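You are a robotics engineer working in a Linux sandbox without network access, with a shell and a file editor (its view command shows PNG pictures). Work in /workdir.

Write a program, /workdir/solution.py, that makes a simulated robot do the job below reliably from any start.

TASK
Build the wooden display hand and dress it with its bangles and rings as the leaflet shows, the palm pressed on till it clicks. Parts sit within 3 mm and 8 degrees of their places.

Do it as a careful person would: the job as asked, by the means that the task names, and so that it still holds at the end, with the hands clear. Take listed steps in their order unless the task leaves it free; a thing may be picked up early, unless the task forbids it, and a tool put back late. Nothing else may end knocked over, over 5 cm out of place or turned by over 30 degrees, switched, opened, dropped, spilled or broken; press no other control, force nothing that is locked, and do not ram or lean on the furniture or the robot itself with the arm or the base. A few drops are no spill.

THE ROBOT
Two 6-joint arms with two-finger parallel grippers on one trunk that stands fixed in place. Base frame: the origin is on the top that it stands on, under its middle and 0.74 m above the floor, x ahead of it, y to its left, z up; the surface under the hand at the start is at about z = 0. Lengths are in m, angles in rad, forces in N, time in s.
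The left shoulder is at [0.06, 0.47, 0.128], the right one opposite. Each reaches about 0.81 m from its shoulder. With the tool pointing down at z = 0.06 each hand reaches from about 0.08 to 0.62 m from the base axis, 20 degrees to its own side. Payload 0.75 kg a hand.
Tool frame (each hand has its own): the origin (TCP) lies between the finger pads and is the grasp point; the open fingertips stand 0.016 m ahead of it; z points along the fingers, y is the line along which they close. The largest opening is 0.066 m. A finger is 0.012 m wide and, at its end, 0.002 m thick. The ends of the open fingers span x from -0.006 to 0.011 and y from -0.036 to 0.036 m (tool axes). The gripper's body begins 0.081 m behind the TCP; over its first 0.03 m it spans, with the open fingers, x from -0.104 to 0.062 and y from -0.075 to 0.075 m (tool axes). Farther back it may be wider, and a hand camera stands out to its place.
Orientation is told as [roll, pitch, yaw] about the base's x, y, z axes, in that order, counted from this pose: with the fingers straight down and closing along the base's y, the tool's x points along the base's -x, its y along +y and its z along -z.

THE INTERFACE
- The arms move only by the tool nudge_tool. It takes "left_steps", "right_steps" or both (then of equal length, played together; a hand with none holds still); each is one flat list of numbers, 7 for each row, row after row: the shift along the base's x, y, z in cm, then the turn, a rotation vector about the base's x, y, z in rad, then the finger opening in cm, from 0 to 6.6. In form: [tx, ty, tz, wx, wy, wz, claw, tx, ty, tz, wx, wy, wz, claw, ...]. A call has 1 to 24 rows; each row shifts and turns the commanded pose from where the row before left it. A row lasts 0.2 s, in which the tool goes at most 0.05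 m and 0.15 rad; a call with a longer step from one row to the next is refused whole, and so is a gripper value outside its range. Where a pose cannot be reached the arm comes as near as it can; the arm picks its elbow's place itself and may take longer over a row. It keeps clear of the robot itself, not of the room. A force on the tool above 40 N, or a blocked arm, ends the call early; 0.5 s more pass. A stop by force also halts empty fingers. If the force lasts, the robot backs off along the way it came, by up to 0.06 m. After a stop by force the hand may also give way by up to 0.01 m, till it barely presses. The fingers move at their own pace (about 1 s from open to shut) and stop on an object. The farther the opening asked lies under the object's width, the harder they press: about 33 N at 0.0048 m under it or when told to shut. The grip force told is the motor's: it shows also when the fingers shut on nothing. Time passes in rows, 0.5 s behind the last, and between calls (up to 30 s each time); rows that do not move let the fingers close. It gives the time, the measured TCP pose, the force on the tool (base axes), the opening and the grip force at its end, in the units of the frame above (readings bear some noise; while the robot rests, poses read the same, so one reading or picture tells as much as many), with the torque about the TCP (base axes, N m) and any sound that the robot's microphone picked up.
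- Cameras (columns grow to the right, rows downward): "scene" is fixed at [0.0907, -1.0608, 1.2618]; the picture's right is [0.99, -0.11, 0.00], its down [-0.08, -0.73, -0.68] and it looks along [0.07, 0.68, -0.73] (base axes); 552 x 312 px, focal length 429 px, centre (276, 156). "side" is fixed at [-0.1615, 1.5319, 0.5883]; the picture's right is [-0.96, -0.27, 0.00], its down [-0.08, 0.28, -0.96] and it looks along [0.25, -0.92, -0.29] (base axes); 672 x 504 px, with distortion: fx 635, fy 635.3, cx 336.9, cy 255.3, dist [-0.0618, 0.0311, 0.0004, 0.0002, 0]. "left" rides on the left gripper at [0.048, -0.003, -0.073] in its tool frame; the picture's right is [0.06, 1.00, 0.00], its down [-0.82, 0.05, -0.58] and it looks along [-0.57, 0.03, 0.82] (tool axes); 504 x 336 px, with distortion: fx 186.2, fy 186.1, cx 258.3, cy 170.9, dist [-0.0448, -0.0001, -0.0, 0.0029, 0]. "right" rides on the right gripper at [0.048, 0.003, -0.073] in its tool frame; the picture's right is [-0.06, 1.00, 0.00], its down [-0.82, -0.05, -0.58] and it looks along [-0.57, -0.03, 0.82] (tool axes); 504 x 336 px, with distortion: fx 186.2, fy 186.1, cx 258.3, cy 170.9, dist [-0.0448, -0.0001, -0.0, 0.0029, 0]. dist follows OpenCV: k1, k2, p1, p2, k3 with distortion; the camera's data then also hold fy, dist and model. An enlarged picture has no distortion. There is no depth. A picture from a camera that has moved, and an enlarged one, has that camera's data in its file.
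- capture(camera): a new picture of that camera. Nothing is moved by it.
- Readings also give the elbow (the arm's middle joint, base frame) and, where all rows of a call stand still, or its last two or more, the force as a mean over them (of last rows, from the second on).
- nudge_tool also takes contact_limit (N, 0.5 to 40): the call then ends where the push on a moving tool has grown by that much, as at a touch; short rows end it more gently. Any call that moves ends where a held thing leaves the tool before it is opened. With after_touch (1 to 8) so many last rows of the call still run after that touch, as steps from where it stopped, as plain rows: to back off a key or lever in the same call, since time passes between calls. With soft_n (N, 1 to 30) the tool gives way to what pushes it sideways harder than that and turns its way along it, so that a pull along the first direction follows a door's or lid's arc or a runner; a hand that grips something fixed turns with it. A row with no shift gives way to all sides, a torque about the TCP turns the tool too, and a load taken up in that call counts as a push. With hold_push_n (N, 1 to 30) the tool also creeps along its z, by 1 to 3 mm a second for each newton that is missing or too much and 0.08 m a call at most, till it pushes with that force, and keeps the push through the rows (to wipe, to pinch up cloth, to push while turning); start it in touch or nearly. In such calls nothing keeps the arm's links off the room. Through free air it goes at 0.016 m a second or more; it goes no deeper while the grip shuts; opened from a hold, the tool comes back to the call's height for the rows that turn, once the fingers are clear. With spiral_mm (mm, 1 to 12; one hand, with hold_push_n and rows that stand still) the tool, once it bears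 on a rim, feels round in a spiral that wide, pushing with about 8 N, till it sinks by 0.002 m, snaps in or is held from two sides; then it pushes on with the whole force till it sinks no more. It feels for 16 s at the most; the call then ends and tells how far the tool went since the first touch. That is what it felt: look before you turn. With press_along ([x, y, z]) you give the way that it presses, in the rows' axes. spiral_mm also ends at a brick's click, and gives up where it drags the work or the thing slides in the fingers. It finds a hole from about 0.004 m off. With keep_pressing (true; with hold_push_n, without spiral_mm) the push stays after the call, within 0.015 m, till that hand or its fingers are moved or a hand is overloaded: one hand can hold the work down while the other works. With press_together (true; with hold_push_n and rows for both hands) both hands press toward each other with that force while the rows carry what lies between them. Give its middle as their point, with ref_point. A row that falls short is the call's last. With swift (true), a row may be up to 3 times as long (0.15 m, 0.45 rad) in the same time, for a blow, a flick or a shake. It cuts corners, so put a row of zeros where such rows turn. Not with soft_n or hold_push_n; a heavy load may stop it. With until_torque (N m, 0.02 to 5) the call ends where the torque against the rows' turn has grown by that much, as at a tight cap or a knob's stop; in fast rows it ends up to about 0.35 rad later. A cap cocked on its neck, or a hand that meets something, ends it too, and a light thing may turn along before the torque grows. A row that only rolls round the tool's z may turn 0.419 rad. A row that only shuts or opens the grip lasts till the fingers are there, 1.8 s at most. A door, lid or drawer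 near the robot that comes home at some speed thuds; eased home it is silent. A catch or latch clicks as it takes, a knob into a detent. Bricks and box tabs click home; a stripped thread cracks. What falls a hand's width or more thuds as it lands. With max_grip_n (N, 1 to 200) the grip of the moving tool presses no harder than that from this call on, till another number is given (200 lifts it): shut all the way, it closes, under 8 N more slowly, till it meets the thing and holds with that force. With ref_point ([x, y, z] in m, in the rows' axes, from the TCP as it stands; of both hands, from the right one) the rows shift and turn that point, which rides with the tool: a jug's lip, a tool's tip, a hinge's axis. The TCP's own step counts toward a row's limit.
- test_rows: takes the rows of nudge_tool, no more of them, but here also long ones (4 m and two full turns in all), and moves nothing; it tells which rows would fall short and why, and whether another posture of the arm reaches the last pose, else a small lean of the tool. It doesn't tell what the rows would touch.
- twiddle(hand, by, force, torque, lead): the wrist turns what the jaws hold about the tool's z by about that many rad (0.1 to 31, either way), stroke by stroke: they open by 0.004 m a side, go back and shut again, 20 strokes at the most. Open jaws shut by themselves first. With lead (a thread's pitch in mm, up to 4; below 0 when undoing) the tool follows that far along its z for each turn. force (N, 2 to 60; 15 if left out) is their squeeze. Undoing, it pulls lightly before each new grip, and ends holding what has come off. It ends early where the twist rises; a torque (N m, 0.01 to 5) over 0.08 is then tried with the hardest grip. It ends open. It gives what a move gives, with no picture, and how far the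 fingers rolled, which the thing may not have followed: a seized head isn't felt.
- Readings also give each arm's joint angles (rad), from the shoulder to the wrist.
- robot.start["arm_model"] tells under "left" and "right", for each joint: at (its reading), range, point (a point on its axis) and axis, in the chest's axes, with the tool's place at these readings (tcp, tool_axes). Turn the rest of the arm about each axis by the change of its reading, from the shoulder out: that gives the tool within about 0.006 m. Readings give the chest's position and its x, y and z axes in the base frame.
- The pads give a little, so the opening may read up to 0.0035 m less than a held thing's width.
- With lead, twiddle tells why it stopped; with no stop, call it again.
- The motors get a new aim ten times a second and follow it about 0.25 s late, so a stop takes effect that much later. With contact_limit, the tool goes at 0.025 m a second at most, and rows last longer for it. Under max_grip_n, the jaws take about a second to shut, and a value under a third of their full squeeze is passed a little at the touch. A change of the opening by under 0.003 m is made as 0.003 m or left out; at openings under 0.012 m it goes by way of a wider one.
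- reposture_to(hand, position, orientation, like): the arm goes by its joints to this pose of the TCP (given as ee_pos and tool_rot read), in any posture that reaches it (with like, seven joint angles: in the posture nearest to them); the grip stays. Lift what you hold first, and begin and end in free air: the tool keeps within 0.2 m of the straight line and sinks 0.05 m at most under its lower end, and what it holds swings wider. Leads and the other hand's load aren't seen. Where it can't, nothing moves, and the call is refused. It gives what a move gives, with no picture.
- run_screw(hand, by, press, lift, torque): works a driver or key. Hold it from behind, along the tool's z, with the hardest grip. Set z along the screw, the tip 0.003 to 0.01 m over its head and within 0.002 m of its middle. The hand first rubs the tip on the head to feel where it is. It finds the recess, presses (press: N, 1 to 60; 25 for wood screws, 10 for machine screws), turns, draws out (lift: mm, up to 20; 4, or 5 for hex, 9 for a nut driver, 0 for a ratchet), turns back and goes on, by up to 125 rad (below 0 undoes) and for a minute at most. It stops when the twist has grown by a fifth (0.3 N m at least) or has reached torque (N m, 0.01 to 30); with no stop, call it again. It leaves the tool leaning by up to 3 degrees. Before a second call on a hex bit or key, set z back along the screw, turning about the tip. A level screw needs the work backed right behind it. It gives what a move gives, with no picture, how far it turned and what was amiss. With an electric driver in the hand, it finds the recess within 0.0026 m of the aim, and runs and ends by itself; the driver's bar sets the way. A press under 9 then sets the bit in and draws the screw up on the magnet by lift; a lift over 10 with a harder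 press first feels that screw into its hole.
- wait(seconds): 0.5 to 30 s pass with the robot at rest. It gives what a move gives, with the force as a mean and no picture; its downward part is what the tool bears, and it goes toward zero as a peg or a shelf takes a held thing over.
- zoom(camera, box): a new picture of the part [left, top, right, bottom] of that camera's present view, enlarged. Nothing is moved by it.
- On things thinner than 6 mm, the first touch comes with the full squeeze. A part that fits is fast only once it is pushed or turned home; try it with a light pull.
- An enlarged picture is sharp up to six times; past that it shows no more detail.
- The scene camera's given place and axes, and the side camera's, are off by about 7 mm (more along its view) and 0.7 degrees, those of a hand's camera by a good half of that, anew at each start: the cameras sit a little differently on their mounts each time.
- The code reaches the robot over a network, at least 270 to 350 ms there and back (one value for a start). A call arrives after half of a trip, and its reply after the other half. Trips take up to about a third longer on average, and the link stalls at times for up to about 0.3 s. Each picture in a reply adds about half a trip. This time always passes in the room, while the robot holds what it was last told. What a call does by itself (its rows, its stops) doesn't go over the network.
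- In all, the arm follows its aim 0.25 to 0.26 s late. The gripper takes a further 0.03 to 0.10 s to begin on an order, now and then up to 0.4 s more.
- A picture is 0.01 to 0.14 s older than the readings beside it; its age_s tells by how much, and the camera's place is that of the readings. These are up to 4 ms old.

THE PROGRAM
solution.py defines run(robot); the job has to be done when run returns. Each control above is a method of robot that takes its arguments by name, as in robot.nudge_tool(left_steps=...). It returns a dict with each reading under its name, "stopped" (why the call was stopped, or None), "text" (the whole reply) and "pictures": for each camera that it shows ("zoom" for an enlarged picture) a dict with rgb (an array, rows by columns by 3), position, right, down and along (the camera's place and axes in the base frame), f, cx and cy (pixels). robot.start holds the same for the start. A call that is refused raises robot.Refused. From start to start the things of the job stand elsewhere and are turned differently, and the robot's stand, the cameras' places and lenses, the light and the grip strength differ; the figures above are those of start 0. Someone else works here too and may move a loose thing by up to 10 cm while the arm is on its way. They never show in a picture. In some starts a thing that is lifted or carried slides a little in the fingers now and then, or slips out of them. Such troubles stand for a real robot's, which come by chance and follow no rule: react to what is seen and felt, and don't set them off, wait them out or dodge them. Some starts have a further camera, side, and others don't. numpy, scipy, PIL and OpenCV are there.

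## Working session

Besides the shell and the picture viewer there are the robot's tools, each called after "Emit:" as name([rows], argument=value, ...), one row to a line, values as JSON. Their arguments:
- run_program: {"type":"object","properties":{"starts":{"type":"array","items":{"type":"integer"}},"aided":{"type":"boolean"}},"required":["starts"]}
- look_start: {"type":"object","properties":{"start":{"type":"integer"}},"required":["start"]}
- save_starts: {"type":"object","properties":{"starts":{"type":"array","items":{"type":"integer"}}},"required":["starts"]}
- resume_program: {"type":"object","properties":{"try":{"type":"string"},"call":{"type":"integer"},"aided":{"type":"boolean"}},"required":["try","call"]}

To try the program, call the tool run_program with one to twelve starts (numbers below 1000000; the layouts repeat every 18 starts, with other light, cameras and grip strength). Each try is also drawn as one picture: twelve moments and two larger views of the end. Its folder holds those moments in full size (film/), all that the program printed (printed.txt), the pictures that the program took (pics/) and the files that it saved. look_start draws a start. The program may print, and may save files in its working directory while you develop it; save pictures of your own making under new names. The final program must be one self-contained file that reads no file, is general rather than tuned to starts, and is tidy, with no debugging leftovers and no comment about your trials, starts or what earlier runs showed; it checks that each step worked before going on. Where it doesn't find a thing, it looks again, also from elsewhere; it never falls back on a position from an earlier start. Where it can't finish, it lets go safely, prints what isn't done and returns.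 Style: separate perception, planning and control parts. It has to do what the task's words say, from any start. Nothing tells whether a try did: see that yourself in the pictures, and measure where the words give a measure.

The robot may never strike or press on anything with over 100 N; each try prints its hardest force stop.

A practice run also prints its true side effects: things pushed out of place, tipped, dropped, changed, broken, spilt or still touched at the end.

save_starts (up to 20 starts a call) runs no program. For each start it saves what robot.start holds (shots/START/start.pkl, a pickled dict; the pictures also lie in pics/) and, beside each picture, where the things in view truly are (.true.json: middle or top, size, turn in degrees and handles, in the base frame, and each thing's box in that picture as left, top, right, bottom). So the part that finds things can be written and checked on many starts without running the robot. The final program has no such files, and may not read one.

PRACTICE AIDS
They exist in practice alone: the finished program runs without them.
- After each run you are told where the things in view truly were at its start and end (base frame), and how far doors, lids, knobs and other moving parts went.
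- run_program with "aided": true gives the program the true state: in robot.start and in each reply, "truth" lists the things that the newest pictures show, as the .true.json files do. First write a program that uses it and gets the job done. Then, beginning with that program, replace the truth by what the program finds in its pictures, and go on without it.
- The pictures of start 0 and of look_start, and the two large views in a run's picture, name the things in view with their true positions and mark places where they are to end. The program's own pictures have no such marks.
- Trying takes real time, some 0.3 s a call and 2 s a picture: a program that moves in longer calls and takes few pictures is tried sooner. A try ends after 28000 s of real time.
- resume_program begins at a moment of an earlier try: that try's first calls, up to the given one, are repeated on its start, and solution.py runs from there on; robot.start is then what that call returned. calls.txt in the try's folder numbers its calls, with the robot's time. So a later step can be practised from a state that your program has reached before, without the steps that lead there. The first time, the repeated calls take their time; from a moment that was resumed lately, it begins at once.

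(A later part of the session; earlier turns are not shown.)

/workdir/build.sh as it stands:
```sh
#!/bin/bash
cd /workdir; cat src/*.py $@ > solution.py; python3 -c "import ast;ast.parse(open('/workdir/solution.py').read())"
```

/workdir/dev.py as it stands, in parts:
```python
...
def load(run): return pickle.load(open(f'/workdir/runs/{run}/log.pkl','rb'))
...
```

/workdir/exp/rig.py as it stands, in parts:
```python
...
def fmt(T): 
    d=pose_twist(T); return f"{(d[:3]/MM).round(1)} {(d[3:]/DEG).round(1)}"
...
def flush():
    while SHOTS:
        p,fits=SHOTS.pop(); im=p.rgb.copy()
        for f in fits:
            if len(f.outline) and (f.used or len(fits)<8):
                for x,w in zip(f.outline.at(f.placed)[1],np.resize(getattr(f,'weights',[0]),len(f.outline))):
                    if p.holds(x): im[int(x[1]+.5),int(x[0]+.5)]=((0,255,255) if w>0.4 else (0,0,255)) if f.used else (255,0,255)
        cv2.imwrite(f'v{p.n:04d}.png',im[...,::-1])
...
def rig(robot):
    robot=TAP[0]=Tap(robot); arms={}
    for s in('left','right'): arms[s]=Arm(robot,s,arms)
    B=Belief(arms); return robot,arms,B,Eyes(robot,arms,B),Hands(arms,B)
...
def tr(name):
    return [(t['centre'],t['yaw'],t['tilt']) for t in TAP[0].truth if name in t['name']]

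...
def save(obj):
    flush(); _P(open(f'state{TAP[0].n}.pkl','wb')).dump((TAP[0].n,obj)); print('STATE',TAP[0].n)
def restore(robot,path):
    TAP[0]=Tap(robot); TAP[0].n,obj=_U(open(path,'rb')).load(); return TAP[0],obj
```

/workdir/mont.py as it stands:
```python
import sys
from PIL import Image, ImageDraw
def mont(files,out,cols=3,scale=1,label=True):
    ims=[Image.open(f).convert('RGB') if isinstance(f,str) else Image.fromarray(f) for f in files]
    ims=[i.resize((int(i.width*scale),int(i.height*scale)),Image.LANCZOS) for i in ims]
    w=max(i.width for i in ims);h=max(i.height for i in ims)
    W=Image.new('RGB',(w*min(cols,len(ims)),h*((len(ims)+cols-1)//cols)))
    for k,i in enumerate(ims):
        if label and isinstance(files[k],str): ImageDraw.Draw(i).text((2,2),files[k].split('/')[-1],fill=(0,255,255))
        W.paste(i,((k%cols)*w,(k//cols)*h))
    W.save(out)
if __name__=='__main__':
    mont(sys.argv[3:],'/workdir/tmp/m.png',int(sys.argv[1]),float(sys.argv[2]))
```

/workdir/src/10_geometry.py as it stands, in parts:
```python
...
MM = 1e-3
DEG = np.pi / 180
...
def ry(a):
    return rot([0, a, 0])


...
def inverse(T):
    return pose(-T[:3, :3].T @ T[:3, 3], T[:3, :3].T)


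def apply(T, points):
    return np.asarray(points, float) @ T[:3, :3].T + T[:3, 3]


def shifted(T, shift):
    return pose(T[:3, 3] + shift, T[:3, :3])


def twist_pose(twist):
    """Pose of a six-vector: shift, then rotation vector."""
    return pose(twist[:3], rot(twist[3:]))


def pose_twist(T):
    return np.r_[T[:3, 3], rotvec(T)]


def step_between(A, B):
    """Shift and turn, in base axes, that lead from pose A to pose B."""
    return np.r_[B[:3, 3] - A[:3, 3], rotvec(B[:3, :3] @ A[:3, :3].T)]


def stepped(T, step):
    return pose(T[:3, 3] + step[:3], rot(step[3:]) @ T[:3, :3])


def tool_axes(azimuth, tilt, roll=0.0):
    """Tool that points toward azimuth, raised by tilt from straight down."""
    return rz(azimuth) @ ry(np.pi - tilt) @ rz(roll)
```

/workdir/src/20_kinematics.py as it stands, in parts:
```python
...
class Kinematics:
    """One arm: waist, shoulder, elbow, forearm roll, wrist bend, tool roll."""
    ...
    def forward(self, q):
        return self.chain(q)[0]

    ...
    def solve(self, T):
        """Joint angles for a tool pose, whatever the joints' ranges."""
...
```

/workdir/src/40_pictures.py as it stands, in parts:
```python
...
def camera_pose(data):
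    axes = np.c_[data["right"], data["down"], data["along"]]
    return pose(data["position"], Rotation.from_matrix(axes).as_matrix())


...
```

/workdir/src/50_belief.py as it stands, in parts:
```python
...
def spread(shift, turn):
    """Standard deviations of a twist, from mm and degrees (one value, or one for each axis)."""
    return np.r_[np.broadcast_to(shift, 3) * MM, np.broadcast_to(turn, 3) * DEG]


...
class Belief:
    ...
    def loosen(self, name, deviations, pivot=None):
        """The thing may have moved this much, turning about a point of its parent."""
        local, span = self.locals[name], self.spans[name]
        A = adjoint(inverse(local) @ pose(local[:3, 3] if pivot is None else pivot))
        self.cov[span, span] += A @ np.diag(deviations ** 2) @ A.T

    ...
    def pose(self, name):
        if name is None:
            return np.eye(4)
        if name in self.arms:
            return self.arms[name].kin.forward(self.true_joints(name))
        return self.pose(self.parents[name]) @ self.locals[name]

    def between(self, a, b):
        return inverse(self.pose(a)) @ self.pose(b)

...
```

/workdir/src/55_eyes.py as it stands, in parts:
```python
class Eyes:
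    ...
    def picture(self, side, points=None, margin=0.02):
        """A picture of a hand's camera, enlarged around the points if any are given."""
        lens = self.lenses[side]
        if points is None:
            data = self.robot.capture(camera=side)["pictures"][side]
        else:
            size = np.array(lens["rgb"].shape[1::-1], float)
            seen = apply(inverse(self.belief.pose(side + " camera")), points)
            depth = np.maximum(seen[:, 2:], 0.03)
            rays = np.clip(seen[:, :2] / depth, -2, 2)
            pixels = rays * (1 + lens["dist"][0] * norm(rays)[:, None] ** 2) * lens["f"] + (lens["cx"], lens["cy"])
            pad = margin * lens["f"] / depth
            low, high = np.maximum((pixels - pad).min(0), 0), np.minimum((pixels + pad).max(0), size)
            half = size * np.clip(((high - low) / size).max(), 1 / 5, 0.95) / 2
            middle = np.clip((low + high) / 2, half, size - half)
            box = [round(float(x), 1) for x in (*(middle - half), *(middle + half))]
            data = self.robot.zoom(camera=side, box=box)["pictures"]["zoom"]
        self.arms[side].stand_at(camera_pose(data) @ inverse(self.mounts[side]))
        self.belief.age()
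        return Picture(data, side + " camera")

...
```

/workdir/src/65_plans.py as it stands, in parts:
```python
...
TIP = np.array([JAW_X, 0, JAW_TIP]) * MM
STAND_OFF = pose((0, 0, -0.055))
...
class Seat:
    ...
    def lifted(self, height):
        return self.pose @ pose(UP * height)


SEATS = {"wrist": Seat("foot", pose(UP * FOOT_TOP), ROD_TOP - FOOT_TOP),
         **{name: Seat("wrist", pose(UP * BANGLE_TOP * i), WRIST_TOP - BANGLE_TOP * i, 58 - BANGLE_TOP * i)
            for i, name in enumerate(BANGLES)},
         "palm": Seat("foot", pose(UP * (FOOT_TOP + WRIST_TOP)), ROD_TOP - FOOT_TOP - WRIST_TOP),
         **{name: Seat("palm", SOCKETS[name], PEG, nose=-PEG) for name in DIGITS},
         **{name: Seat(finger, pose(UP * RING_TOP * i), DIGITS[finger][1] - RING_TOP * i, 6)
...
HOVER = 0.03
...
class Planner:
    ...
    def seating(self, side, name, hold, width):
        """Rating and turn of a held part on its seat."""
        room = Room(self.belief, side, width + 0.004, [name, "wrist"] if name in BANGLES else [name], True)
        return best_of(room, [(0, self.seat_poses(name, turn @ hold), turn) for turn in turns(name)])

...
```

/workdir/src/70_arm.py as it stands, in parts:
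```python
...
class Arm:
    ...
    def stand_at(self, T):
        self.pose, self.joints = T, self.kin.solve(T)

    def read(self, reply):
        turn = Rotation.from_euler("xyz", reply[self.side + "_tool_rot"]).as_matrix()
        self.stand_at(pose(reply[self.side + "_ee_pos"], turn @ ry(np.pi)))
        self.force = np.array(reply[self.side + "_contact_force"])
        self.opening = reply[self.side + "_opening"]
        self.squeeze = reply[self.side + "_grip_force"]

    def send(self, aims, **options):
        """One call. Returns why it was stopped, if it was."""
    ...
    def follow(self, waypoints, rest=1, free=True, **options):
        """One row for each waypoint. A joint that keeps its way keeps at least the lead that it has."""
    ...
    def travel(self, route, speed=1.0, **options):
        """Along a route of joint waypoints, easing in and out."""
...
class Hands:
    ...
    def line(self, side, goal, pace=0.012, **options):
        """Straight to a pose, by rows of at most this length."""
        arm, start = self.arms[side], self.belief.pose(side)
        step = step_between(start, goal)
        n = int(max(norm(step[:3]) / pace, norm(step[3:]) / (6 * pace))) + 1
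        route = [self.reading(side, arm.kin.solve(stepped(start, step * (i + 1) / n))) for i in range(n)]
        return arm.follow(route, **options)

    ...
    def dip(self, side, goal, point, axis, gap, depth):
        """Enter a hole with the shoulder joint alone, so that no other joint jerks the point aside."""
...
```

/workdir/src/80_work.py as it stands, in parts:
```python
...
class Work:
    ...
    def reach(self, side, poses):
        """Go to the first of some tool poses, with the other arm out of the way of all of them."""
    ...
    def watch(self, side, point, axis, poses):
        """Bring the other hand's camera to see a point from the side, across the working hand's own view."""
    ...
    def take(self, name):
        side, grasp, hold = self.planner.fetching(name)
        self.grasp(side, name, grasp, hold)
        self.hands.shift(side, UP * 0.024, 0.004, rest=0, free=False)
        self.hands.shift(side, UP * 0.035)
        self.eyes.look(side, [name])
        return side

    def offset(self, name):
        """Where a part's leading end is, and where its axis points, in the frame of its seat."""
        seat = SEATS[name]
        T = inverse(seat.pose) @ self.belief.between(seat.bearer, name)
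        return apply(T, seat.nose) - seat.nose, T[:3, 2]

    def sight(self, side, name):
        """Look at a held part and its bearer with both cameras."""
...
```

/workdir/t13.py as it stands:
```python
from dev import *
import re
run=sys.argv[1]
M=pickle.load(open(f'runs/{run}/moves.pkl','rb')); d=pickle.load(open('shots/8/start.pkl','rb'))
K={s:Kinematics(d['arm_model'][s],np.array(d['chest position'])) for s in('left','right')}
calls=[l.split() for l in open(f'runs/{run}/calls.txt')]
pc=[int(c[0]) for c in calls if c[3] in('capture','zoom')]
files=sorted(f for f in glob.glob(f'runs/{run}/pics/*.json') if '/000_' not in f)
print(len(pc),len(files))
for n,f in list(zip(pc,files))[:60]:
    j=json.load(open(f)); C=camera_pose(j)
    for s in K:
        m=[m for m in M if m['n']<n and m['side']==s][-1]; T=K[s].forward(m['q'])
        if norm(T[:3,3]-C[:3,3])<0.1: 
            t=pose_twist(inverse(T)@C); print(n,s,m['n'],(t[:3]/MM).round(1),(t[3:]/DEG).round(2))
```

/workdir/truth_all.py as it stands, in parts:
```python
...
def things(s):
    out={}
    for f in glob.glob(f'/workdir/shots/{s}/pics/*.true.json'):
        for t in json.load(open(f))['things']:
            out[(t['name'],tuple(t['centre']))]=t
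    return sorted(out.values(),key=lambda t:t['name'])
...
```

```bash
cd /workdir && cat > t14.py <<'E'
from dev import *
for s in range(18):
    d=pickle.load(open(f'shots/{s}/start.pkl','rb')); out=''
    for side in('left','right'):
        T=pose(d[side+'_ee_pos'],Rotation.from_euler('xyz',d[side+'_tool_rot']).as_matrix()@ry(np.pi))
        t=pose_twist(inverse(T)@camera_pose(d['pictures'][side])); out+=f" {(t[:3]/MM).round(1)} {(t[3:]/DEG).round(2)}"
    print(s,out)
print(d['text'][:1500]); print(d.keys())
E
python3 t14.py; sed -i 's/\[:60\]/[int(sys.argv[2]):int(sys.argv[3])]/' t13.py; python3 t13.py 012_start8 88 112
```

```text
0  [ 47.   -3.4 -73. ] [-28.12 -26.4   83.59] [ 48.3   3.1 -72.3] [-26.94 -28.43  90.19]
1  [ 47.5  -2.6 -73. ] [-28.02 -26.43  83.7 ] [ 47.7   2.9 -73. ] [-26.85 -28.52  90.15]
2  [ 47.8  -3.5 -73. ] [-28.06 -26.46  83.61] [ 47.9   3.4 -73.2] [-26.73 -28.58  90.21]
3  [ 47.4  -2.7 -72.7] [-28.11 -26.47  83.55] [ 48.1   2.6 -72.8] [-26.93 -28.59  90.14]
4  [ 47.3  -3.  -72.7] [-28.21 -26.45  83.69] [ 48.1   2.7 -72.8] [-26.91 -28.6   90.27]
5  [ 47.3  -3.3 -72.8] [-28.11 -26.51  83.63] [ 48.    3.3 -72.7] [-26.97 -28.59  90.19]
6  [ 48.4  -3.6 -72.9] [-28.02 -26.52  83.64] [ 47.9   3.4 -72.8] [-26.89 -28.63  90.23]
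7  [ 47.1  -3.4 -72.7] [-28.06 -26.52  83.55] [ 48.4   3.1 -72.8] [-26.86 -28.68  90.1 ]
8  [ 48.8  -2.3 -73. ] [-27.92 -26.47  83.62] [ 47.    3.  -72.6] [-26.89 -28.58  90.18]
9  [ 48.2  -3.  -73.1] [-28.07 -26.56  83.66] [ 47.5   3.1 -73. ] [-26.86 -28.59  90.24]
10  [ 47.3  -2.2 -72.8] [-28.08 -26.5   83.61] [ 48.1   2.3 -72.8] [-26.84 -28.45  90.28]
11  [ 48.2  -3.  -72.7] [-28.12 -26.54  83.65] [ 47.1   3.  -72.7] [-26.85 -28.52  90.27]
12  [ 48.   -1.7 -72.7] [-28.08 -26.45  83.63] [ 47.5   2.2 -72.8] [-26.92 -28.48  90.17]
13  [ 48.   -3.3 -72.9] [-28.07 -26.42  83.73] [ 48.    2.8 -72.6] [-26.9  -28.53  90.23]
14  [ 47.4  -3.5 -73. ] [-28.18 -26.37  83.52] [ 47.8   3.2 -72.8] [-26.97 -28.48  90.11]
15  [ 47.2  -2.7 -73. ] [-27.91 -26.48  83.64] [ 48.3   2.9 -72.9] [-26.87 -28.6   90.2 ]
16  [ 47.4  -2.4 -72.7] [-28.13 -26.46  83.58] [ 48.    2.4 -72.7] [-26.89 -28.54  90.1 ]
17  [ 47.4  -2.  -73. ] [-28.05 -26.43  83.62] [ 47.8   2.4 -72.9] [-26.85 -28.56  90.28]
time: 0.0
left_ee_pos: [0.3493, 0.4481, 0.2927]
left_tool_rot: [0.002, 0.009, 0.0]
left_contact_force: [0.5, 0.6, 0.8]
left_torque: [-0.02, 0.03, 0.0]
left_opening: 0.066
left_grip_force: 0.1
left_joint angles: [0.077, -0.202, 0.0, 1.578, -0.002, 1.777, 0.075]
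left_elbow: [0.0579, 0.4698, 0.4338]
right_ee_pos: [0.396, -0.4697, 0.2044]
right_tool_rot: [0.0, 0.01, 0.004]
right_contact_force: [-0.6, 0.0, -0.6]
right_torque: [-0.04, -0.03, 0.0]
right_opening: 0.066
right_grip_force: 0.1
right_joint angles: [0.0, -0.068, 0.0, 1.73, 0.0, 1.491, -0.003]
right_elbow: [0.0989, -0.4699, 0.4311]
chest position: [0.0001, 0.0002, 0.128]
chest axes: [[1.0, 0.0, 0.0], [0.0, 1.0, 0.0], [0.0, 0.0, 1.0]]
dict_keys(['stopped', 'text', 'time', 'left_ee_pos', 'left_tool_rot', 'left_contact_force', 'left_torque', 'left_opening', 'left_grip_force', 'left_joint angles', 'left_elbow', 'right_ee_pos', 'right_tool_rot', 'right_contact_force', 'right_torque', 'right_opening', 'right_grip_force', 'right_joint angles', 'right_elbow', 'chest position', 'chest axes', 'pictures', 'arm_model'])
217 217
265 left 251 [ 48.1  -0.9 -71.1] [-28.19 -26.05  83.45]
266 right 264 [ 47.6   2.  -72.9] [-26.77 -28.46  90.26]
268 left 251 [ 48.   -0.9 -70.9] [-28.2  -26.02  83.44]
269 right 267 [ 47.5   2.3 -73.4] [-26.82 -28.56  90.22]
273 left 251 [ 47.9  -0.7 -70.6] [-28.23 -25.97  83.43]
274 right 272 [ 48.    2.1 -73. ] [-26.84 -28.62  90.23]
276 left 251 [ 47.9  -0.4 -70.6] [-28.25 -25.96  83.43]
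277 right 275 [ 47.2   2.5 -73.3] [-26.91 -28.53  90.21]
281 left 251 [ 47.8  -0.3 -70.3] [-28.27 -25.92  83.42]
282 right 280 [ 47.5   2.  -71.1] [-26.8  -28.53  90.39]
284 left 251 [ 47.7  -0.3 -70.3] [-28.27 -25.91  83.42]
285 right 283 [ 47.4   2.  -73.3] [-26.95 -28.51  90.17]
290 left 251 [ 47.9  -0.3 -70.3] [-28.29 -25.87  83.4 ]
291 right 289 [ 47.9   2.1 -72.7] [-26.78 -28.57  90.27]
293 left 251 [ 47.9  -0.3 -70.2] [-28.3  -25.85  83.4 ]
294 right 292 [ 47.7   2.1 -72.8] [-26.87 -28.54  90.18]
297 left 251 [ 47.8  -0.3 -70. ] [-28.31 -25.84  83.39]
299 left 298 [ 48.6  -3.6 -72.9] [-28.06 -26.54  83.6 ]
301 left 300 [ 48.6  -3.3 -72.5] [-28.07 -26.54  83.57]
310 left 309 [ 48.5  -3.6 -73.1] [-28.11 -26.54  83.64]
313 right 312 [ 47.9   2.1 -72.7] [-26.88 -28.44  90.1 ]
314 left 311 [ 49.1  -3.4 -73.6] [-28.04 -26.56  83.63]
316 right 312 [ 48.2   2.  -73.1] [-26.9  -28.41  90.1 ]
317 left 315 [ 48.6  -3.1 -73.2] [-28.07 -26.47  83.64]
```

```bash
cd /workdir && cat > exp/e6.py <<'E'
def run(robot):
    robot,arms,B,E,H=rig(robot); L=[]
    def rec(r,kind):
        d={k:v for k,v in r.items() if k not in('pictures','truth')}; d['kind']=kind
        for c,p in r.get('pictures',{}).items(): d['cam']=camera_pose(p); d['age']=p.get('age_s')
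        L.append(d)
    a=arms['right']
    rng=np.random.default_rng(0)
    a.travel([a.joints,a.kin.solve(pose((0.3,-0.1,0.3),tool_axes(1.0,0.6)))]); rec(a.reply,'move')
    for i in range(12):
        for k in range(2):
            rec(robot.zoom(camera='right',box=[0,0,100,66]),'pic'); rec(robot.wait(seconds=0.5),'wait')
        a.read(L[-1])
        a.follow([a.joints+rng.normal(0,0.004 if i<8 else 0.03,6)]); rec(a.reply,'move')
    print(L[1].keys())
    pickle.dump(L,open('log.pkl','wb'))
E
./build.sh exp/rig.py exp/e6.py
```

```text
(no output)
```

Emit:
run_program(starts=[8], aided=true)

```text
start 8: the program ran to its end; ended at 62 s after 61 calls; force stops 0; side effects: none; picture: runs/013_start8/film.png
truly, at the start (base frame, m): display foot middle [0.272, -0.022, 0.06], turned 114.0 degrees; wooden wrist middle [0.139, -0.184, 0.038], turned 77.0 degrees; resin bangle middle [0.231, -0.367, 0.008], turned -142.0 degrees; resin bangle middle [0.368, -0.48, 0.008], turned -122.0 degrees; resin bangle middle [0.49, -0.232, 0.008], turned -73.0 degrees; wooden thumb middle [0.407, 0.013, 0.032], turned -65.0 degrees; medium wooden finger middle [0.262, 0.271, 0.049], turned -110.0 degrees; long wooden finger middle [0.233, 0.19, 0.056], turned -110.0 degrees; medium wooden finger middle [0.205, 0.109, 0.049], turned -110.0 degrees; short wooden finger middle [0.248, 0.231, 0.041], turned -110.0 degrees; band ring middle [0.178, 0.21, 0.023], turned -110.0 degrees; band ring middle [0.154, 0.144, 0.023], turned -110.0 degrees; band ring middle [0.201, 0.276, 0.023], turned -110.0 degrees; wooden palm middle [0.341, -0.218, 0.015], turned -160.0 degrees; peg board middle [0.202, 0.202, 0.012], turned -110.0 degrees; leaflet middle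 [0.57, 0.189, 0.133], turned -88.0 degrees
truly, at the end (base frame, m): display foot middle [0.272, -0.022, 0.06], turned 114.0 degrees; wooden wrist middle [0.139, -0.184, 0.038], turned 77.0 degrees; resin bangle middle [0.231, -0.367, 0.008], turned -142.0 degrees; resin bangle middle [0.368, -0.48, 0.008], turned -122.0 degrees; resin bangle middle [0.49, -0.232, 0.008], turned -73.0 degrees; wooden thumb middle [0.407, 0.013, 0.032], turned -65.0 degrees; medium wooden finger middle [0.262, 0.271, 0.049], turned -110.0 degrees; long wooden finger middle [0.233, 0.19, 0.056], turned -110.0 degrees; medium wooden finger middle [0.205, 0.109, 0.049], turned -110.0 degrees; short wooden finger middle [0.248, 0.231, 0.041], turned -110.0 degrees; band ring middle [0.178, 0.21, 0.023], turned -110.0 degrees; band ring middle [0.154, 0.144, 0.023], turned -110.0 degrees; band ring middle [0.201, 0.276, 0.023], turned -110.0 degrees; wooden palm middle [0.341, -0.218, 0.015], turned -160.0 degrees; peg board middle [0.202, 0.202, 0.012], turned -110.0 degrees; leaflet middle [0.57, 0.189, 0.133], turned -88.0 degrees
  [1] 3s r _run_code.travel rows 12 F [6.7 8.8 6.6] lead [  5 -24   4  -5  -9  -1] op 66.1/0
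  [6] 8s r _run_module_as_main._run_code rows 2 F [4.9 8.7 5.5] lead [  5 -23   4  -6  -8   5] op 66.1/0
  [11] 13s r _run_module_as_main._run_code rows 2 F [-4.  -7.4 -6.4] lead [  4   5 -13 -10  -8   5] op 66.1/0
  [16] 18s r _run_module_as_main._run_code rows 2 F [-4.2 -5.5 -4.7] lead [ -1  -1  -3  -5 -11   6] op 66.1/0
  [21] 22s r _run_module_as_main._run_code rows 2 F [-2.2 -2.1  1.8] lead [ 1  2  0  0 -6  2] op 66.1/0
  [26] 27s r _run_module_as_main._run_code rows 2 F [-1.6 -4.  -2.7] lead [  5  -1 -11  -9  -4   3] op 66.1/0
  [31] 32s r _run_module_as_main._run_code rows 2 F [-5.9 -5.5 -6.7] lead [ -2  -1 -10  -5  -5   6] op 66.1/0
  [36] 37s r _run_module_as_main._run_code rows 2 F [0.  3.  5.2] lead [  1  -2   2 -10  -8   9] op 66.1/0
  [41] 42s r _run_module_as_main._run_code rows 2 F [-0.2 -1.7  0.2] lead [ 4  3 -2 -6 -1  7] op 66.1/0
  [46] 47s r _run_module_as_main._run_code rows 2 F [1.9 0.5 3. ] lead [ 10   5   4 -15  -6  15] op 66.1/0
  [51] 52s r _run_module_as_main._run_code rows 2 F [-0.6  0.8  5. ] lead [ 1  8 -5 -6 -4  8] op 66.1/0
  [56] 57s r _run_module_as_main._run_code rows 2 F [6.4 9.5 3.3] lead [  0 -24   3 -11  -3   5] op 66.1/0
  [61] 62s r _run_module_as_main._run_code rows 2 F [0.4 0.8 3.8] lead [ 4  8  0 -7 -3  4] op 66.1/0
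dict_keys(['stopped', 'text', '3.06 times; it has an f, cx and cy of its own', 'kind', 'cam', 'age'])
```

```bash
cd /workdir && cat > t15.py <<'E'
from dev import *
L=load('013_start8'); d=pickle.load(open('shots/8/start.pkl','rb')); K=Kinematics(d['arm_model']['right'],np.array([0,0,0.128]))
mount=twist_pose(np.r_[np.array([47.8,2.9,-72.8])*MM,np.array([-26.88,-28.56,90.2])*DEG])
np.set_printoptions(precision=1,floatmode='fixed')
q0=None
for r in L[:46]:
    if r['kind']=='pic': T=r['cam']@inverse(mount); j=''
    else:
        T=pose(r['right_ee_pos'],Rotation.from_euler('xyz',r['right_tool_rot']).as_matrix()@ry(np.pi)); qq=np.array(r['right_joint angles'])[K.used]*K.sign
        if q0 is None: q0=qq; p0=T[:3,3]
        j=f"{((qq-q0)*1e3).round().astype(int)} {(K.forward(qq)[:3,3]-p0)/MM} L {np.array(r['left_ee_pos'])/MM}"
    print(r['kind'].ljust(4),(T[:3,3]-p0)/MM,(K.solve(T)-q0)*1e3,j)
E
python3 t15.py
```

```text
move [0.0 0.0 0.0] [ 0.9 -0.9  1.5 -1.0 -2.9  1.6] [0 0 0 0 0 0] [ 0.1 -0.2 -0.1] L [295.9 196.4 276.2]
pic  [ 0.3 -0.5 -0.3] [-1.7 -0.5  1.1  2.4 -0.7 -2.5] 
wait [-0.3 -0.2 -0.2] [ 0.9 -0.9  1.4 -0.5 -0.8  0.6] [ 0 -2  2  0  0  0] [-0.2 -0.7 -0.1] L [295.8 196.4 276.1]
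pic  [ 0.1 -0.6 -0.4] [-1.4 -1.1  2.2  2.5 -0.9 -2.5] 
wait [-0.5 -0.3 -0.3] [ 0.1 -1.6  2.4  2.4 -1.2 -1.5] [ 1 -2  4  0 -2  0] [-0.6 -0.4 -0.7] L [295.7 196.4 276.1]
move [-0.4  0.1 -0.5] [ 1.0 -2.1  4.8  0.8 -6.1 -1.7] [ 1 -2  5  2 -6 -2] [-0.6  0.2 -0.6] L [295.7 196.4 276.1]
pic  [ 0.1 -0.4 -0.9] [-1.3 -2.3  6.1  3.1 -6.4 -3.3] 
wait [-0.6 -0.2 -0.6] [ 0.1 -3.4  6.5  3.0 -6.5 -2.6] [ 1 -3  7  2 -7 -2] [-0.7 -0.0 -0.9] L [295.7 196.4 276.1]
pic  [-0.2 -0.6 -1.1] [-1.2 -3.2  7.7  3.1 -6.9 -3.2] 
wait [-0.8 -0.3 -0.8] [ 0.5 -4.1  8.0  2.8 -7.2 -2.2] [ 1 -3  9  2 -7 -2] [-0.9 -0.2 -1.7] L [295.6 196.3 276.0]
move [-2.1  1.9  1.9] [ 7.1 -3.9  1.8 -0.8 -9.3 -1.6] [ 7 -3  2 -1 -9 -2] [-2.0  1.9  1.4] L [295.6 196.3 276.0]
pic  [-1.3  1.3  1.6] [ 4.2 -3.8  2.3  1.1 -8.8 -4.1] 
wait [-1.7  2.3  2.5] [ 6.8 -2.4 -1.4 -0.5 -8.5 -2.0] [ 7 -3  0 -1 -9 -2] [-1.8  2.1  2.2] L [295.6 196.3 276.0]
pic  [-1.3  1.9  2.4] [ 5.3 -2.6 -0.9  0.2 -8.5 -3.3] 
wait [-1.6  2.6  2.9] [ 6.6 -2.4 -2.0  0.2 -9.9 -3.3] [ 7 -3 -2 -1 -9 -2] [-1.7  2.4  3.0] L [295.6 196.3 276.0]
move [4.3 1.9 6.7] [ -1.9   2.5 -16.6  -8.7  -9.5 -11.6] [ -2   4 -17  -7  -7 -14] [4.1 2.0 5.9] L [295.6 196.3 276.0]
pic  [5.1 1.5 6.6] [ -4.9   3.8 -18.3  -5.7  -7.4 -15.7] 
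wait [4.6 2.0 7.1] [ -2.5   3.5 -19.1  -8.3  -8.0 -12.2] [ -2   4 -19  -8  -7 -14] [4.3 2.1 6.7] L [295.5 196.3 276.0]
pic  [5.2 1.6 7.0] [ -5.0   4.0 -19.4  -5.9  -7.4 -15.4] 
wait [4.9 2.2 7.4] [ -2.9   4.2 -20.4  -7.9  -8.3 -12.7] [ -4   4 -21  -8  -7 -14] [5.2 1.8 7.6] L [295.5 196.3 276.0]
move [3.8 5.2 6.5] [  2.1   7.8 -19.8  -5.9 -16.4  -6.4] [  3   9 -21  -7 -16  -6] [3.8 5.6 6.4] L [295.5 196.3 276.0]
pic  [4.2 5.3 6.2] [  1.5   9.7 -21.5  -6.1 -14.8  -6.4] 
wait [3.6 5.6 6.1] [  3.2   8.4 -19.1  -6.7 -17.7  -5.1] [  3   9 -21  -7 -16  -6] [3.8 5.6 6.4] L [295.5 196.3 276.0]
pic  [4.2 5.4 5.9] [  1.6  10.0 -21.2  -5.9 -15.1  -6.7] 
wait [3.5 5.9 5.8] [  4.0   8.9 -18.7  -7.2 -18.7  -4.3] [  3  10 -21  -7 -16  -6] [3.9 5.7 6.0] L [295.5 196.3 276.0]
move [3.0 7.8 6.4] [  7.3  10.6 -20.6  -7.4 -23.5  -7.9] [  8  10 -21 -10 -23  -7] [3.0 7.6 6.8] L [295.5 196.3 276.1]
pic  [3.3 7.5 6.2] [  6.5  11.0 -20.9  -8.0 -22.2  -8.2] 
wait [3.0 8.1 6.8] [  8.6  11.6 -23.0  -9.9 -22.1  -6.4] [  8  10 -21 -10 -23  -7] [3.0 7.6 6.8] L [295.5 196.3 276.1]
pic  [3.3 7.7 6.6] [  6.8  11.2 -22.0  -8.0 -22.4  -8.2] 
wait [3.0 8.1 6.7] [  8.6  10.4 -20.6  -9.8 -25.4  -6.4] [  8  10 -23 -10 -23  -7] [3.2 7.8 7.6] L [295.5 196.3 276.1]
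move [3.4 7.6 6.7] [  5.6  11.0 -22.0  -5.5 -22.4  -7.0] [  7  12 -23  -7 -21  -6] [3.1 7.9 6.5] L [295.5 196.3 276.1]
pic  [3.8 7.4 6.6] [  4.6  11.9 -23.2  -5.8 -20.7  -6.7] 
wait [3.6 7.7 7.2] [  6.0  11.8 -24.6  -7.1 -20.6  -4.3] [  7  12 -24  -7 -21  -6] [3.2 8.0 6.9] L [295.5 196.2 276.1]
pic  [4.1 7.5 7.1] [  4.3  12.2 -24.9  -5.7 -20.5  -6.7] 
wait [3.8 7.6 7.9] [  5.3  11.0 -25.3  -6.6 -21.2  -5.1] [  7  12 -26  -7 -20  -6] [3.2 8.0 7.6] L [295.5 196.2 276.1]
move [4.1 7.7 5.6] [  0.0  12.1 -19.5   5.8 -25.8  -4.1] [  0  12 -19   6 -25  -4] [4.0 7.5 5.3] L [295.5 196.2 276.1]
pic  [4.4 7.3 5.4] [ -1.3  12.3 -19.5   6.6 -24.7  -4.9] 
wait [4.0 7.4 4.9] [  0.1  10.8 -15.7   5.0 -28.4  -2.9] [  0  12 -17   6 -27  -4] [4.0 7.6 4.7] L [295.5 196.2 276.1]
pic  [4.5 7.2 4.8] [ -1.7  12.5 -18.2   6.7 -25.0  -5.0] 
wait [4.1 7.2 4.4] [ -0.4  10.8 -14.4   5.4 -28.6  -3.6] [  0  12 -17   6 -27  -4] [4.0 7.6 4.7] L [295.5 196.2 276.1]
move [2.1 7.8 3.7] [  5.8  12.0 -15.8   0.9 -22.6   5.3] [  5  12 -17   2 -21   3] [2.2 7.6 4.0] L [295.5 196.2 276.1]
pic  [2.6 7.5 3.4] [  3.5  13.3 -17.2   3.3 -20.2   2.0] 
wait [2.0 7.8 3.3] [  5.3  12.9 -16.2   2.6 -21.0   2.5] [  5  14 -16   2 -21   3] [2.3 7.8 2.7] L [295.5 196.2 276.1]
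pic  [2.5 7.5 2.9] [  3.7  13.5 -16.3   3.2 -20.1   2.0] 
wait [2.1 7.8 2.8] [  5.0  13.4 -15.6   2.7 -21.2   2.2] [  7  14 -16   2 -21   3] [1.5 8.3 2.7] L [295.8 196.5 276.1]
move [-10.3  20.3 -17.7] [ 54.0  49.2  -5.8 -25.4 -17.8  16.6] [ 55  49  -7 -26 -18  17] [-10.5  20.6 -17.1] L [295.8 196.6 276.1]
```

```bash
cd /workdir && python3 - <<'E'
import re
s=open('src/55_eyes.py').read()
s=s.replace('''        self.arms[side].stand_at(camera_pose(data) @ inverse(self.mounts[side]))
''','''        arm, camera = self.arms[side], camera_pose(data)
        self.mounts[side] = stepped(self.mounts[side], 0.15 * step_between(self.mounts[side], inverse(arm.pose) @ camera))
        arm.stand_at(camera @ inverse(self.mounts[side]))
''')
open('src/55_eyes.py','w').write(s)
E
cat > exp/e7.py <<'E'
def run(robot):
    robot,W=restore(robot,'/workdir/runs/012_start8/state297.pkl'); B=W.belief; name='index'; rng=np.random.default_rng(1)
    try:
        side=W.take(name); self=W; belief,seat,arm=B,SEATS[name],W.arms[side]
        _, turn = self.planner.seating(side, name, belief.between(name, side), arm.opening)
        at = lambda height: belief.pose(seat.bearer) @ seat.lifted(height) @ turn @ belief.between(name, side)
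        nose = lambda: apply(belief.between(side, name), seat.nose)
        mouth = belief.pose(seat.bearer) @ seat.lifted(seat.entry) @ pose(seat.nose)
        poses = [at(seat.entry + HOVER), at(seat.release), at(seat.release) @ STAND_OFF]
        self.reach(side, poses); self.watch(side, mouth[:3, 3], mouth[:3, 2], poses)
        belief.loosen(name, spread(1.5, 2), TIP); self.sight(side, name); save(W)
        axis=mouth[:3,2]
        for trial in range(12):
            self.hands.line(side, at(seat.entry + 0.007), 0.004,free=False); self.sight(side, name)
            a=rng.uniform(0,6.28); off=np.array([np.cos(a),np.sin(a),0])*(1.2,2,2.8)[trial%3]*MM
            self.hands.dip(side, shifted(at(seat.entry),off), nose(), axis, 0.004, 0.005); self.sight(side, name)
            o=self.offset(name)[0]/MM; res=f'TRIAL {trial} landed {o}'
            for k in range(2):
                if self.offset(name)[0][2]<seat.entry-0.0025: break
                start=arm.aim
                arm.send([shifted(start,mouth[:3,:3]@(r*np.cos(t),r*np.sin(t),0)) for r,t in zip(np.linspace(2,6,22)*MM,np.arange(22)*1.0)]+[start]*2)
                self.sight(side, name); res+=f' -> {self.offset(name)[0]/MM}'
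            print(res,'tilt',self.offset(name)[1][:2]/DEG,'hold',fmt(B.locals[name]),tr('foot'))
    finally: flush(); pickle.dump(MOVES,open('moves.pkl','wb'))
E
./build.sh exp/rig.py exp/e7.py
```

```text
(no output)
```

Emit:
resume_program(try="012_start8", call=297, aided=true)

```text
start 8: the program ran to its end; ended at 698 s after 177 calls; force stops 0; side effects: show index is still touched; picture: runs/014_start8/film.png
truly, at the start (base frame, m): display foot middle [0.272, -0.022, 0.06], turned 114.0 degrees; wooden wrist middle [0.139, -0.184, 0.038], turned 77.0 degrees; resin bangle middle [0.231, -0.367, 0.008], turned -142.0 degrees; resin bangle middle [0.368, -0.48, 0.008], turned -122.0 degrees; resin bangle middle [0.49, -0.232, 0.008], turned -73.0 degrees; wooden thumb middle [0.407, 0.013, 0.032], turned -65.0 degrees; medium wooden finger middle [0.262, 0.271, 0.049], turned -110.0 degrees; long wooden finger middle [0.233, 0.19, 0.056], turned -110.0 degrees; medium wooden finger middle [0.205, 0.109, 0.049], turned -110.0 degrees; short wooden finger middle [0.248, 0.231, 0.041], turned -110.0 degrees; band ring middle [0.178, 0.21, 0.023], turned -110.0 degrees; band ring middle [0.154, 0.144, 0.023], turned -110.0 degrees; band ring middle [0.201, 0.276, 0.023], turned -110.0 degrees; wooden palm middle [0.341, -0.218, 0.015], turned -160.0 degrees; peg board middle [0.202, 0.202, 0.012], turned -110.0 degrees; leaflet middle [0.57, 0.189, 0.133], turned -88.0 degrees
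truly, at the end (base frame, m): display foot middle [0.317, 0.084, 0.06], turned 162.0 degrees; wooden wrist middle [0.318, 0.085, 0.058], turned 123.0 degrees; resin bangle middle [0.317, 0.086, 0.028], turned 5.0 degrees; resin bangle middle [0.317, 0.086, 0.043], turned 142.0 degrees; resin bangle middle [0.318, 0.086, 0.058], turned -124.0 degrees; wooden thumb middle [0.387, 0.061, 0.172], turned -110.0 degrees; medium wooden finger middle [0.348, 0.068, 0.224], turned -67.0 degrees; long wooden finger middle [0.233, 0.19, 0.056], turned -109.0 degrees; medium wooden finger middle [0.205, 0.109, 0.049], turned -109.0 degrees; short wooden finger middle [0.248, 0.231, 0.041], turned -109.0 degrees; band ring middle [0.178, 0.21, 0.023], turned -109.0 degrees; band ring middle [0.154, 0.144, 0.023], turned -109.0 degrees; band ring middle [0.201, 0.276, 0.023], turned -109.0 degrees; wooden palm middle [0.331, 0.08, 0.141], turned 162.0 degrees; peg board middle [0.202, 0.202, 0.012], turned -109.0 degrees; leaflet middle [0.57, 0.189, 0.133], turned -88.0 degrees
2] -> [-1.  -1.6 96.7] [ 0.2  0.1 -0.6]
    [462] l index: ok sup 0.95 sh 0.94 sur 1.0 d [ 0.2 -0.2  0.1] -> [27.7  0.4 32.3] [  66.9 -117.6  -29.4]
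  OFFSET index before [ 2.4 -1.3 14.2] now [ 2.3 -1.2 14.6] tilt [-0.8  0.7] entry 13
  [463] 679s l dip.settle rows 2 F [ 1.  -0.2 -5.6] lead [  2 -33 -12   8 -10  -3] op 14.0/33
  [464] 680s l dip.settle rows 2 F [-0.4  0.   1.5] lead [ 3  4 -6 10  0 -3] op 14.0/33
  [465] 681s l dip.settle rows 2 F [0.7 0.  3.2] lead [ 2  3 -9 11  3 -5] op 14.0/33
  [466] 683s l _run_code.dip rows 5 F [-3.9  6.2  5.3] lead [ 4 14 -9  2  0  1] op 14.0/34
    [467] r palm: ok sup 0.98 sh 0.45 sur 0.5 d [ 0.   0.1 -0.1] -> [-0.9 -1.5 96.7] [ 0.3  0.  -0.6]
    [467] r index: ok sup 0.92 sh 0.78 sur 0.9 d [ 0.   0.2 -0.4] -> [27.7  0.5 32.5] [  67.8 -117.3  -29.2]
    [468] l palm: ok sup 1.00 sh 0.27 sur 0.9 d [-0.2 -0.2 -0. ] -> [-1.  -1.5 96.7] [ 0.2  0.  -0.6]
    [468] l index: ok sup 0.89 sh 1.00 sur 1.0 d [-0.  -0.2  0.2] -> [27.6  0.4 32.4] [  67.9 -117.3  -29.7]
  OFFSET index before [ 2.3  1.4 13.4] now [ 1.9  1.3 13.3] tilt [-0.4  0.7] entry 13
  [469] 690s l _run_module_as_main._run_code rows 24 F [ 0.8 -5.1 11.2] lead [ 8  0  6 -5 -4 -1] op 14.0/33
    [470] r palm: ok sup 0.98 sh 0.43 sur 0.2 d [-0.   0.1  0. ] -> [-0.9 -1.5 96.7] [ 0.2  0.  -0.6]
    [470] r index: ok sup 0.94 sh 0.76 sur 0.8 d [-0.2  0.1  0.2] -> [27.5  0.6 32.4] [  68.7 -117.   -29.4]
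    [471] l palm: ok sup 0.96 sh 0.31 sur 1.0 d [-0.  -0.4 -0.3] -> [-0.9 -1.6 96.7] [ 0.1 -0.  -0.7]
    [471] l index: ok sup 0.88 sh 1.00 sur 1.0 d [ 0.  -0.1  0.2] -> [27.5  0.6 32.3] [  69.  -116.9  -29.9]
  OFFSET index before [-0.2  4.3 12.8] now [-0.2  4.2 13.3] tilt [-0.1  1.1] entry 13
  [472] 697s l _run_module_as_main._run_code rows 24 F [-1.  -4.7 12.4] lead [10  0  5 -7 -5  2] op 14.0/32
    [473] r palm: ok sup 0.99 sh 0.43 sur 0.2 d [-0. -0. -0.] -> [-0.9 -1.7 96.7] [ 0.1  0.  -0.7]
    [473] r index: ok sup 0.93 sh 0.75 sur 1.2 d [-0.6 -0.3 -0.1] -> [27.8  0.9 32. ] [  69.1 -116.2  -29.5]
    [474] l palm: ok sup 0.96 sh 0.30 sur 1.0 d [-0.  -0.3 -0.1] -> [-1.  -1.7 96.7] [ 0.  -0.  -0.7]
    [474] l index: ok sup 0.94 sh 0.99 sur 1.5 d [ 0.2 -0.3  0.4] -> [27.7  0.5 31.8] [  69.3 -116.2  -30.3]
  OFFSET index before [ 0.1  4.6 13.1] now [ 0.9  4.4 13.3] tilt [-0.5  1.1] entry 13
TRIAL 11 landed [ 1.9  1.3 13.3] -> [-0.2  4.2 13.3] -> [ 0.9  4.4 13.3] tilt [-0.5  1.1] hold [27.7  0.5 31.8] [  69.3 -116.2  -30.3] [([0.317, 0.084, 0.06], 162.0, 0)]
```

```bash
cd /workdir; grep -E "TRIAL|STATE" runs/014_start8/printed.txt | cut -c1-170
```

```text
STATE 314
TRIAL 0 landed [-0.5  0.5  7.4] tilt [-1.3  1. ] hold [21.8  0.3 41.6] [  45.7 -143.2  -12.1] [([0.316, 0.084, 0.06], 163.0, 0)]
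TRIAL 1 landed [-1.5 -0.6 13.7] -> [ 0.8 -0.3  2.9] tilt [-4.7  2.3] hold [22.8  0.2 40.1] [  45.2 -140.1  -13.9] [([0.316, 0.084, 0.06], 163.0, 0)]
TRIAL 2 landed [-0.4 -1.7 13.8] -> [0.  0.  2.2] tilt [-1.4  0.7] hold [22.3  0.1 40.1] [  47.2 -140.2  -14.6] [([0.316, 0.084, 0.06], 163.0, 0)]
TRIAL 3 landed [-1.5 -0.3 13.6] -> [ 0.4 -0.2  6.5] tilt [-4.7  2.9] hold [24.3  0.2 38.4] [  50.4 -135.1  -17. ] [([0.316, 0.084, 0.06], 163.0, 0)]
TRIAL 4 landed [ 1.1 -2.1 13.5] -> [0.3 0.1 1.6] tilt [-1.   1.5] hold [24.4 -0.1 38.2] [  53.1 -134.2  -18.2] [([0.316, 0.084, 0.06], 163.0, 0)]
TRIAL 5 landed [ 3.3 -0.7 13.4] -> [ 2.7 -0.6 13.5] -> [ 3.  -0.6 13.4] tilt [-4.6  2.8] hold [25.7  0.4 36.1] [  54.9 -128.9  -20.3] [([0.316, 0.084, 0.06], 163.0, 0)]
TRIAL 6 landed [-0.5  0.7 12.3] -> [0.7 0.3 1.3] tilt [-3.3  1.7] hold [26.6  0.3 35.2] [  59.4 -126.   -22.8] [([0.317, 0.084, 0.06], 162.0, 0)]
TRIAL 7 landed [ 2.6  0.1 13.4] -> [ 2.6  0.4 13.5] -> [ 3.   0.6 13.6] tilt [-4.5  2.1] hold [27.5  0.4 32.7] [  61.5 -120.5  -26.3] [([0.317, 0.084, 0.06], 162.0, 0)]
TRIAL 8 landed [ 0.   0.5 11.8] -> [0.4 0.2 1.6] tilt [-1.4  2.1] hold [27.8  0.7 32.5] [  64.1 -119.3  -27.1] [([0.317, 0.084, 0.06], 162.0, 0)]
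TRIAL 9 landed [ 0.  -0.2  5.2] tilt [-1.9  1.1] hold [27.9  0.6 32.4] [  64.5 -118.7  -27.9] [([0.317, 0.084, 0.06], 162.0, 0)]
TRIAL 10 landed [-1.7  2.2 13.2] -> [-5.   6.1 13.4] -> [-4.2  6.4 13.3] tilt [-0.2  0.4] hold [27.7  0.4 32.3] [  66.7 -117.9  -29.2] [([0.317, 0.084, 0.06], 162.0, 0)]
TRIAL 11 landed [ 1.9  1.3 13.3] -> [-0.2  4.2 13.3] -> [ 0.9  4.4 13.3] tilt [-0.5  1.1] hold [27.7  0.5 31.8] [  69.3 -116.2  -30.3] [([0.317, 0.084, 0.06], 162.0, 0)]
```

Emit:
save_starts(starts=[18,19,20,21,22,23,26,44,62,80,98,116])

```text
shots/18: start.pkl, pics/000_scene.true.json, pics/000_right.true.json, pics/000_left.true.json, pics/000_side.true.json
shots/19: start.pkl, pics/000_scene.true.json, pics/000_right.true.json, pics/000_left.true.json, pics/000_side.true.json
shots/20: start.pkl, pics/000_scene.true.json, pics/000_right.true.json, pics/000_left.true.json, pics/000_side.true.json
shots/21: start.pkl, pics/000_scene.true.json, pics/000_right.true.json, pics/000_left.true.json, pics/000_side.true.json
shots/22: start.pkl, pics/000_scene.true.json, pics/000_right.true.json, pics/000_left.true.json, pics/000_side.true.json
shots/23: start.pkl, pics/000_scene.true.json, pics/000_right.true.json, pics/000_left.true.json, pics/000_side.true.json
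shots/26: start.pkl, pics/000_scene.true.json, pics/000_right.true.json, pics/000_left.true.json, pics/000_side.true.json
shots/44: start.pkl, pics/000_scene.true.json, pics/000_right.true.json, pics/000_left.true.json, pics/000_side.true.json
shots/62: start.pkl, pics/000_scene.true.json, pics/000_right.true.json, pics/000_left.true.json, pics/000_side.true.json
shots/80: start.pkl, pics/000_scene.true.json, pics/000_right.true.json, pics/000_left.true.json, pics/000_side.true.json
shots/98: start.pkl, pics/000_scene.true.json, pics/000_right.true.json, pics/000_left.true.json, pics/000_side.true.json
shots/116: start.pkl, pics/000_scene.true.json, pics/000_right.true.json, pics/000_left.true.json, pics/000_side.true.json
```

```bash
cd /workdir
python3 mont.py 6 0.42 $(for s in 0 1 2 3 4 5 6 7 8 9 10 11 12 13 14 15 16 17 18 19 20 21 22 23 26 44 62 80 98 116; do ls shots/$s/pics/*scene.png; done)
```

```text
(no output)
```

View /workdir/tmp/m.png

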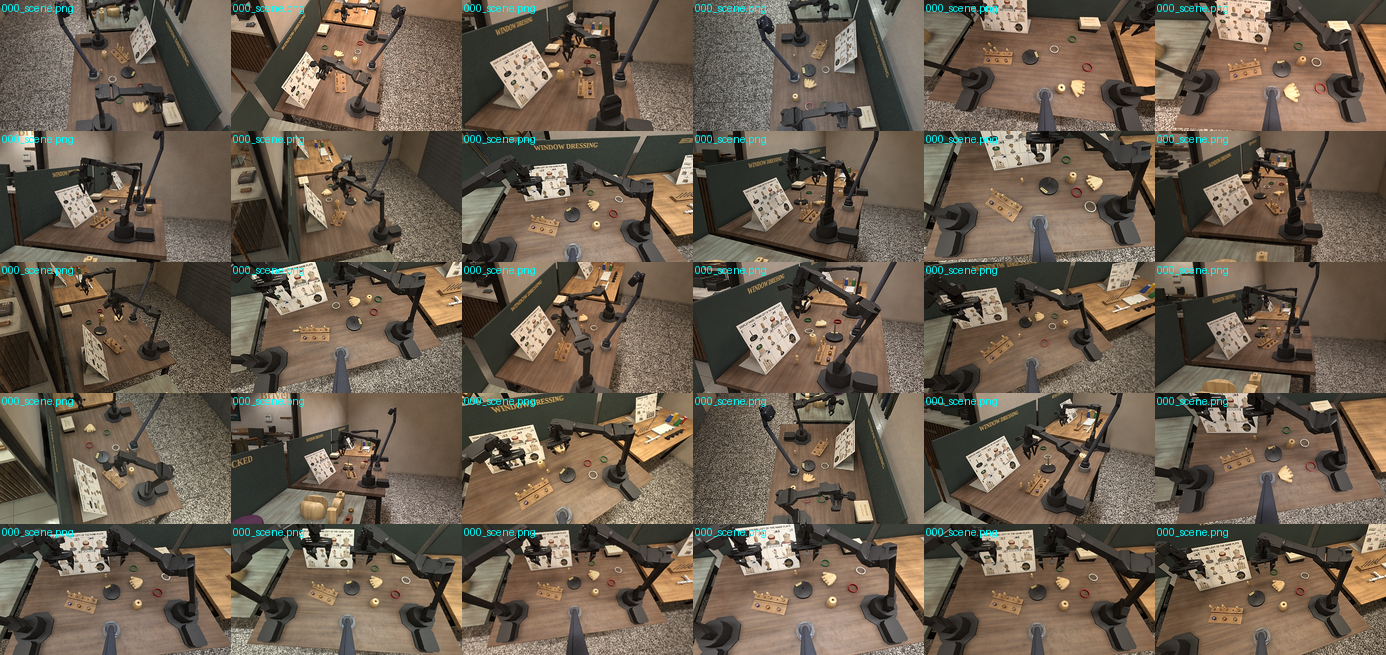

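```bash
cd /workdir && cat truth_all.py; python3 - <<'E'
from truth_all import things
for s in (8,26,44,62,0,18):
    print(s,[(t['name'][:9],t['centre'][:2],t['yaw']) for t in things(s) if t['name'] in('display foot','wooden palm','wooden thumb','leaflet')][:4])
E
python3 mont.py 3 0.9 runs/012_start8/v00{06,08,10,12,14,16}.png shots/{18,19,20}/pics/000_right.png
```

```text
import json,glob,pickle,sys
def things(s):
    out={}
    for f in glob.glob(f'/workdir/shots/{s}/pics/*.true.json'):
        for t in json.load(open(f))['things']:
            out[(t['name'],tuple(t['centre']))]=t
    return sorted(out.values(),key=lambda t:t['name'])
if __name__=='__main__':
  for s in map(int,sys.argv[1:]):
    d=pickle.load(open(f'shots/{s}/start.pkl','rb'))
    print('---',s,d['left_ee_pos'],d['right_ee_pos'],d['chest position'],[(c,p['position'].tolist(),p['f']) for c,p in d['pictures'].items() if c in('scene','side')],d['pictures']['left']['f'])
    for t in things(s):
        print('  ',t['name'],t['centre'],t['size'],t['yaw'],t['tilt'],t['foot_top_z'])
8 [('display f', [0.272, -0.022], 114.0), ('leaflet', [0.57, 0.189], -88.0), ('wooden pa', [0.341, -0.218], -160.0), ('wooden th', [0.407, 0.013], -65.0)]
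26 [('display f', [0.272, -0.022], 114.0), ('leaflet', [0.57, 0.189], -88.0), ('wooden pa', [0.341, -0.218], -160.0), ('wooden th', [0.407, 0.013], -65.0)]
44 [('display f', [0.272, -0.022], 114.0), ('leaflet', [0.57, 0.189], -88.0), ('wooden pa', [0.341, -0.218], -160.0), ('wooden th', [0.407, 0.013], -65.0)]
62 [('display f', [0.272, -0.022], 114.0), ('leaflet', [0.57, 0.189], -88.0), ('wooden pa', [0.341, -0.218], -160.0), ('wooden th', [0.407, 0.013], -65.0)]
0 [('display f', [0.314, 0.021], 60.0), ('wooden pa', [0.36, -0.349], 178.0), ('wooden th', [0.072, 0.034], 154.0)]
18 [('display f', [0.314, 0.021], 60.0), ('wooden pa', [0.36, -0.349], 178.0), ('wooden th', [0.072, 0.034], 154.0)]
```

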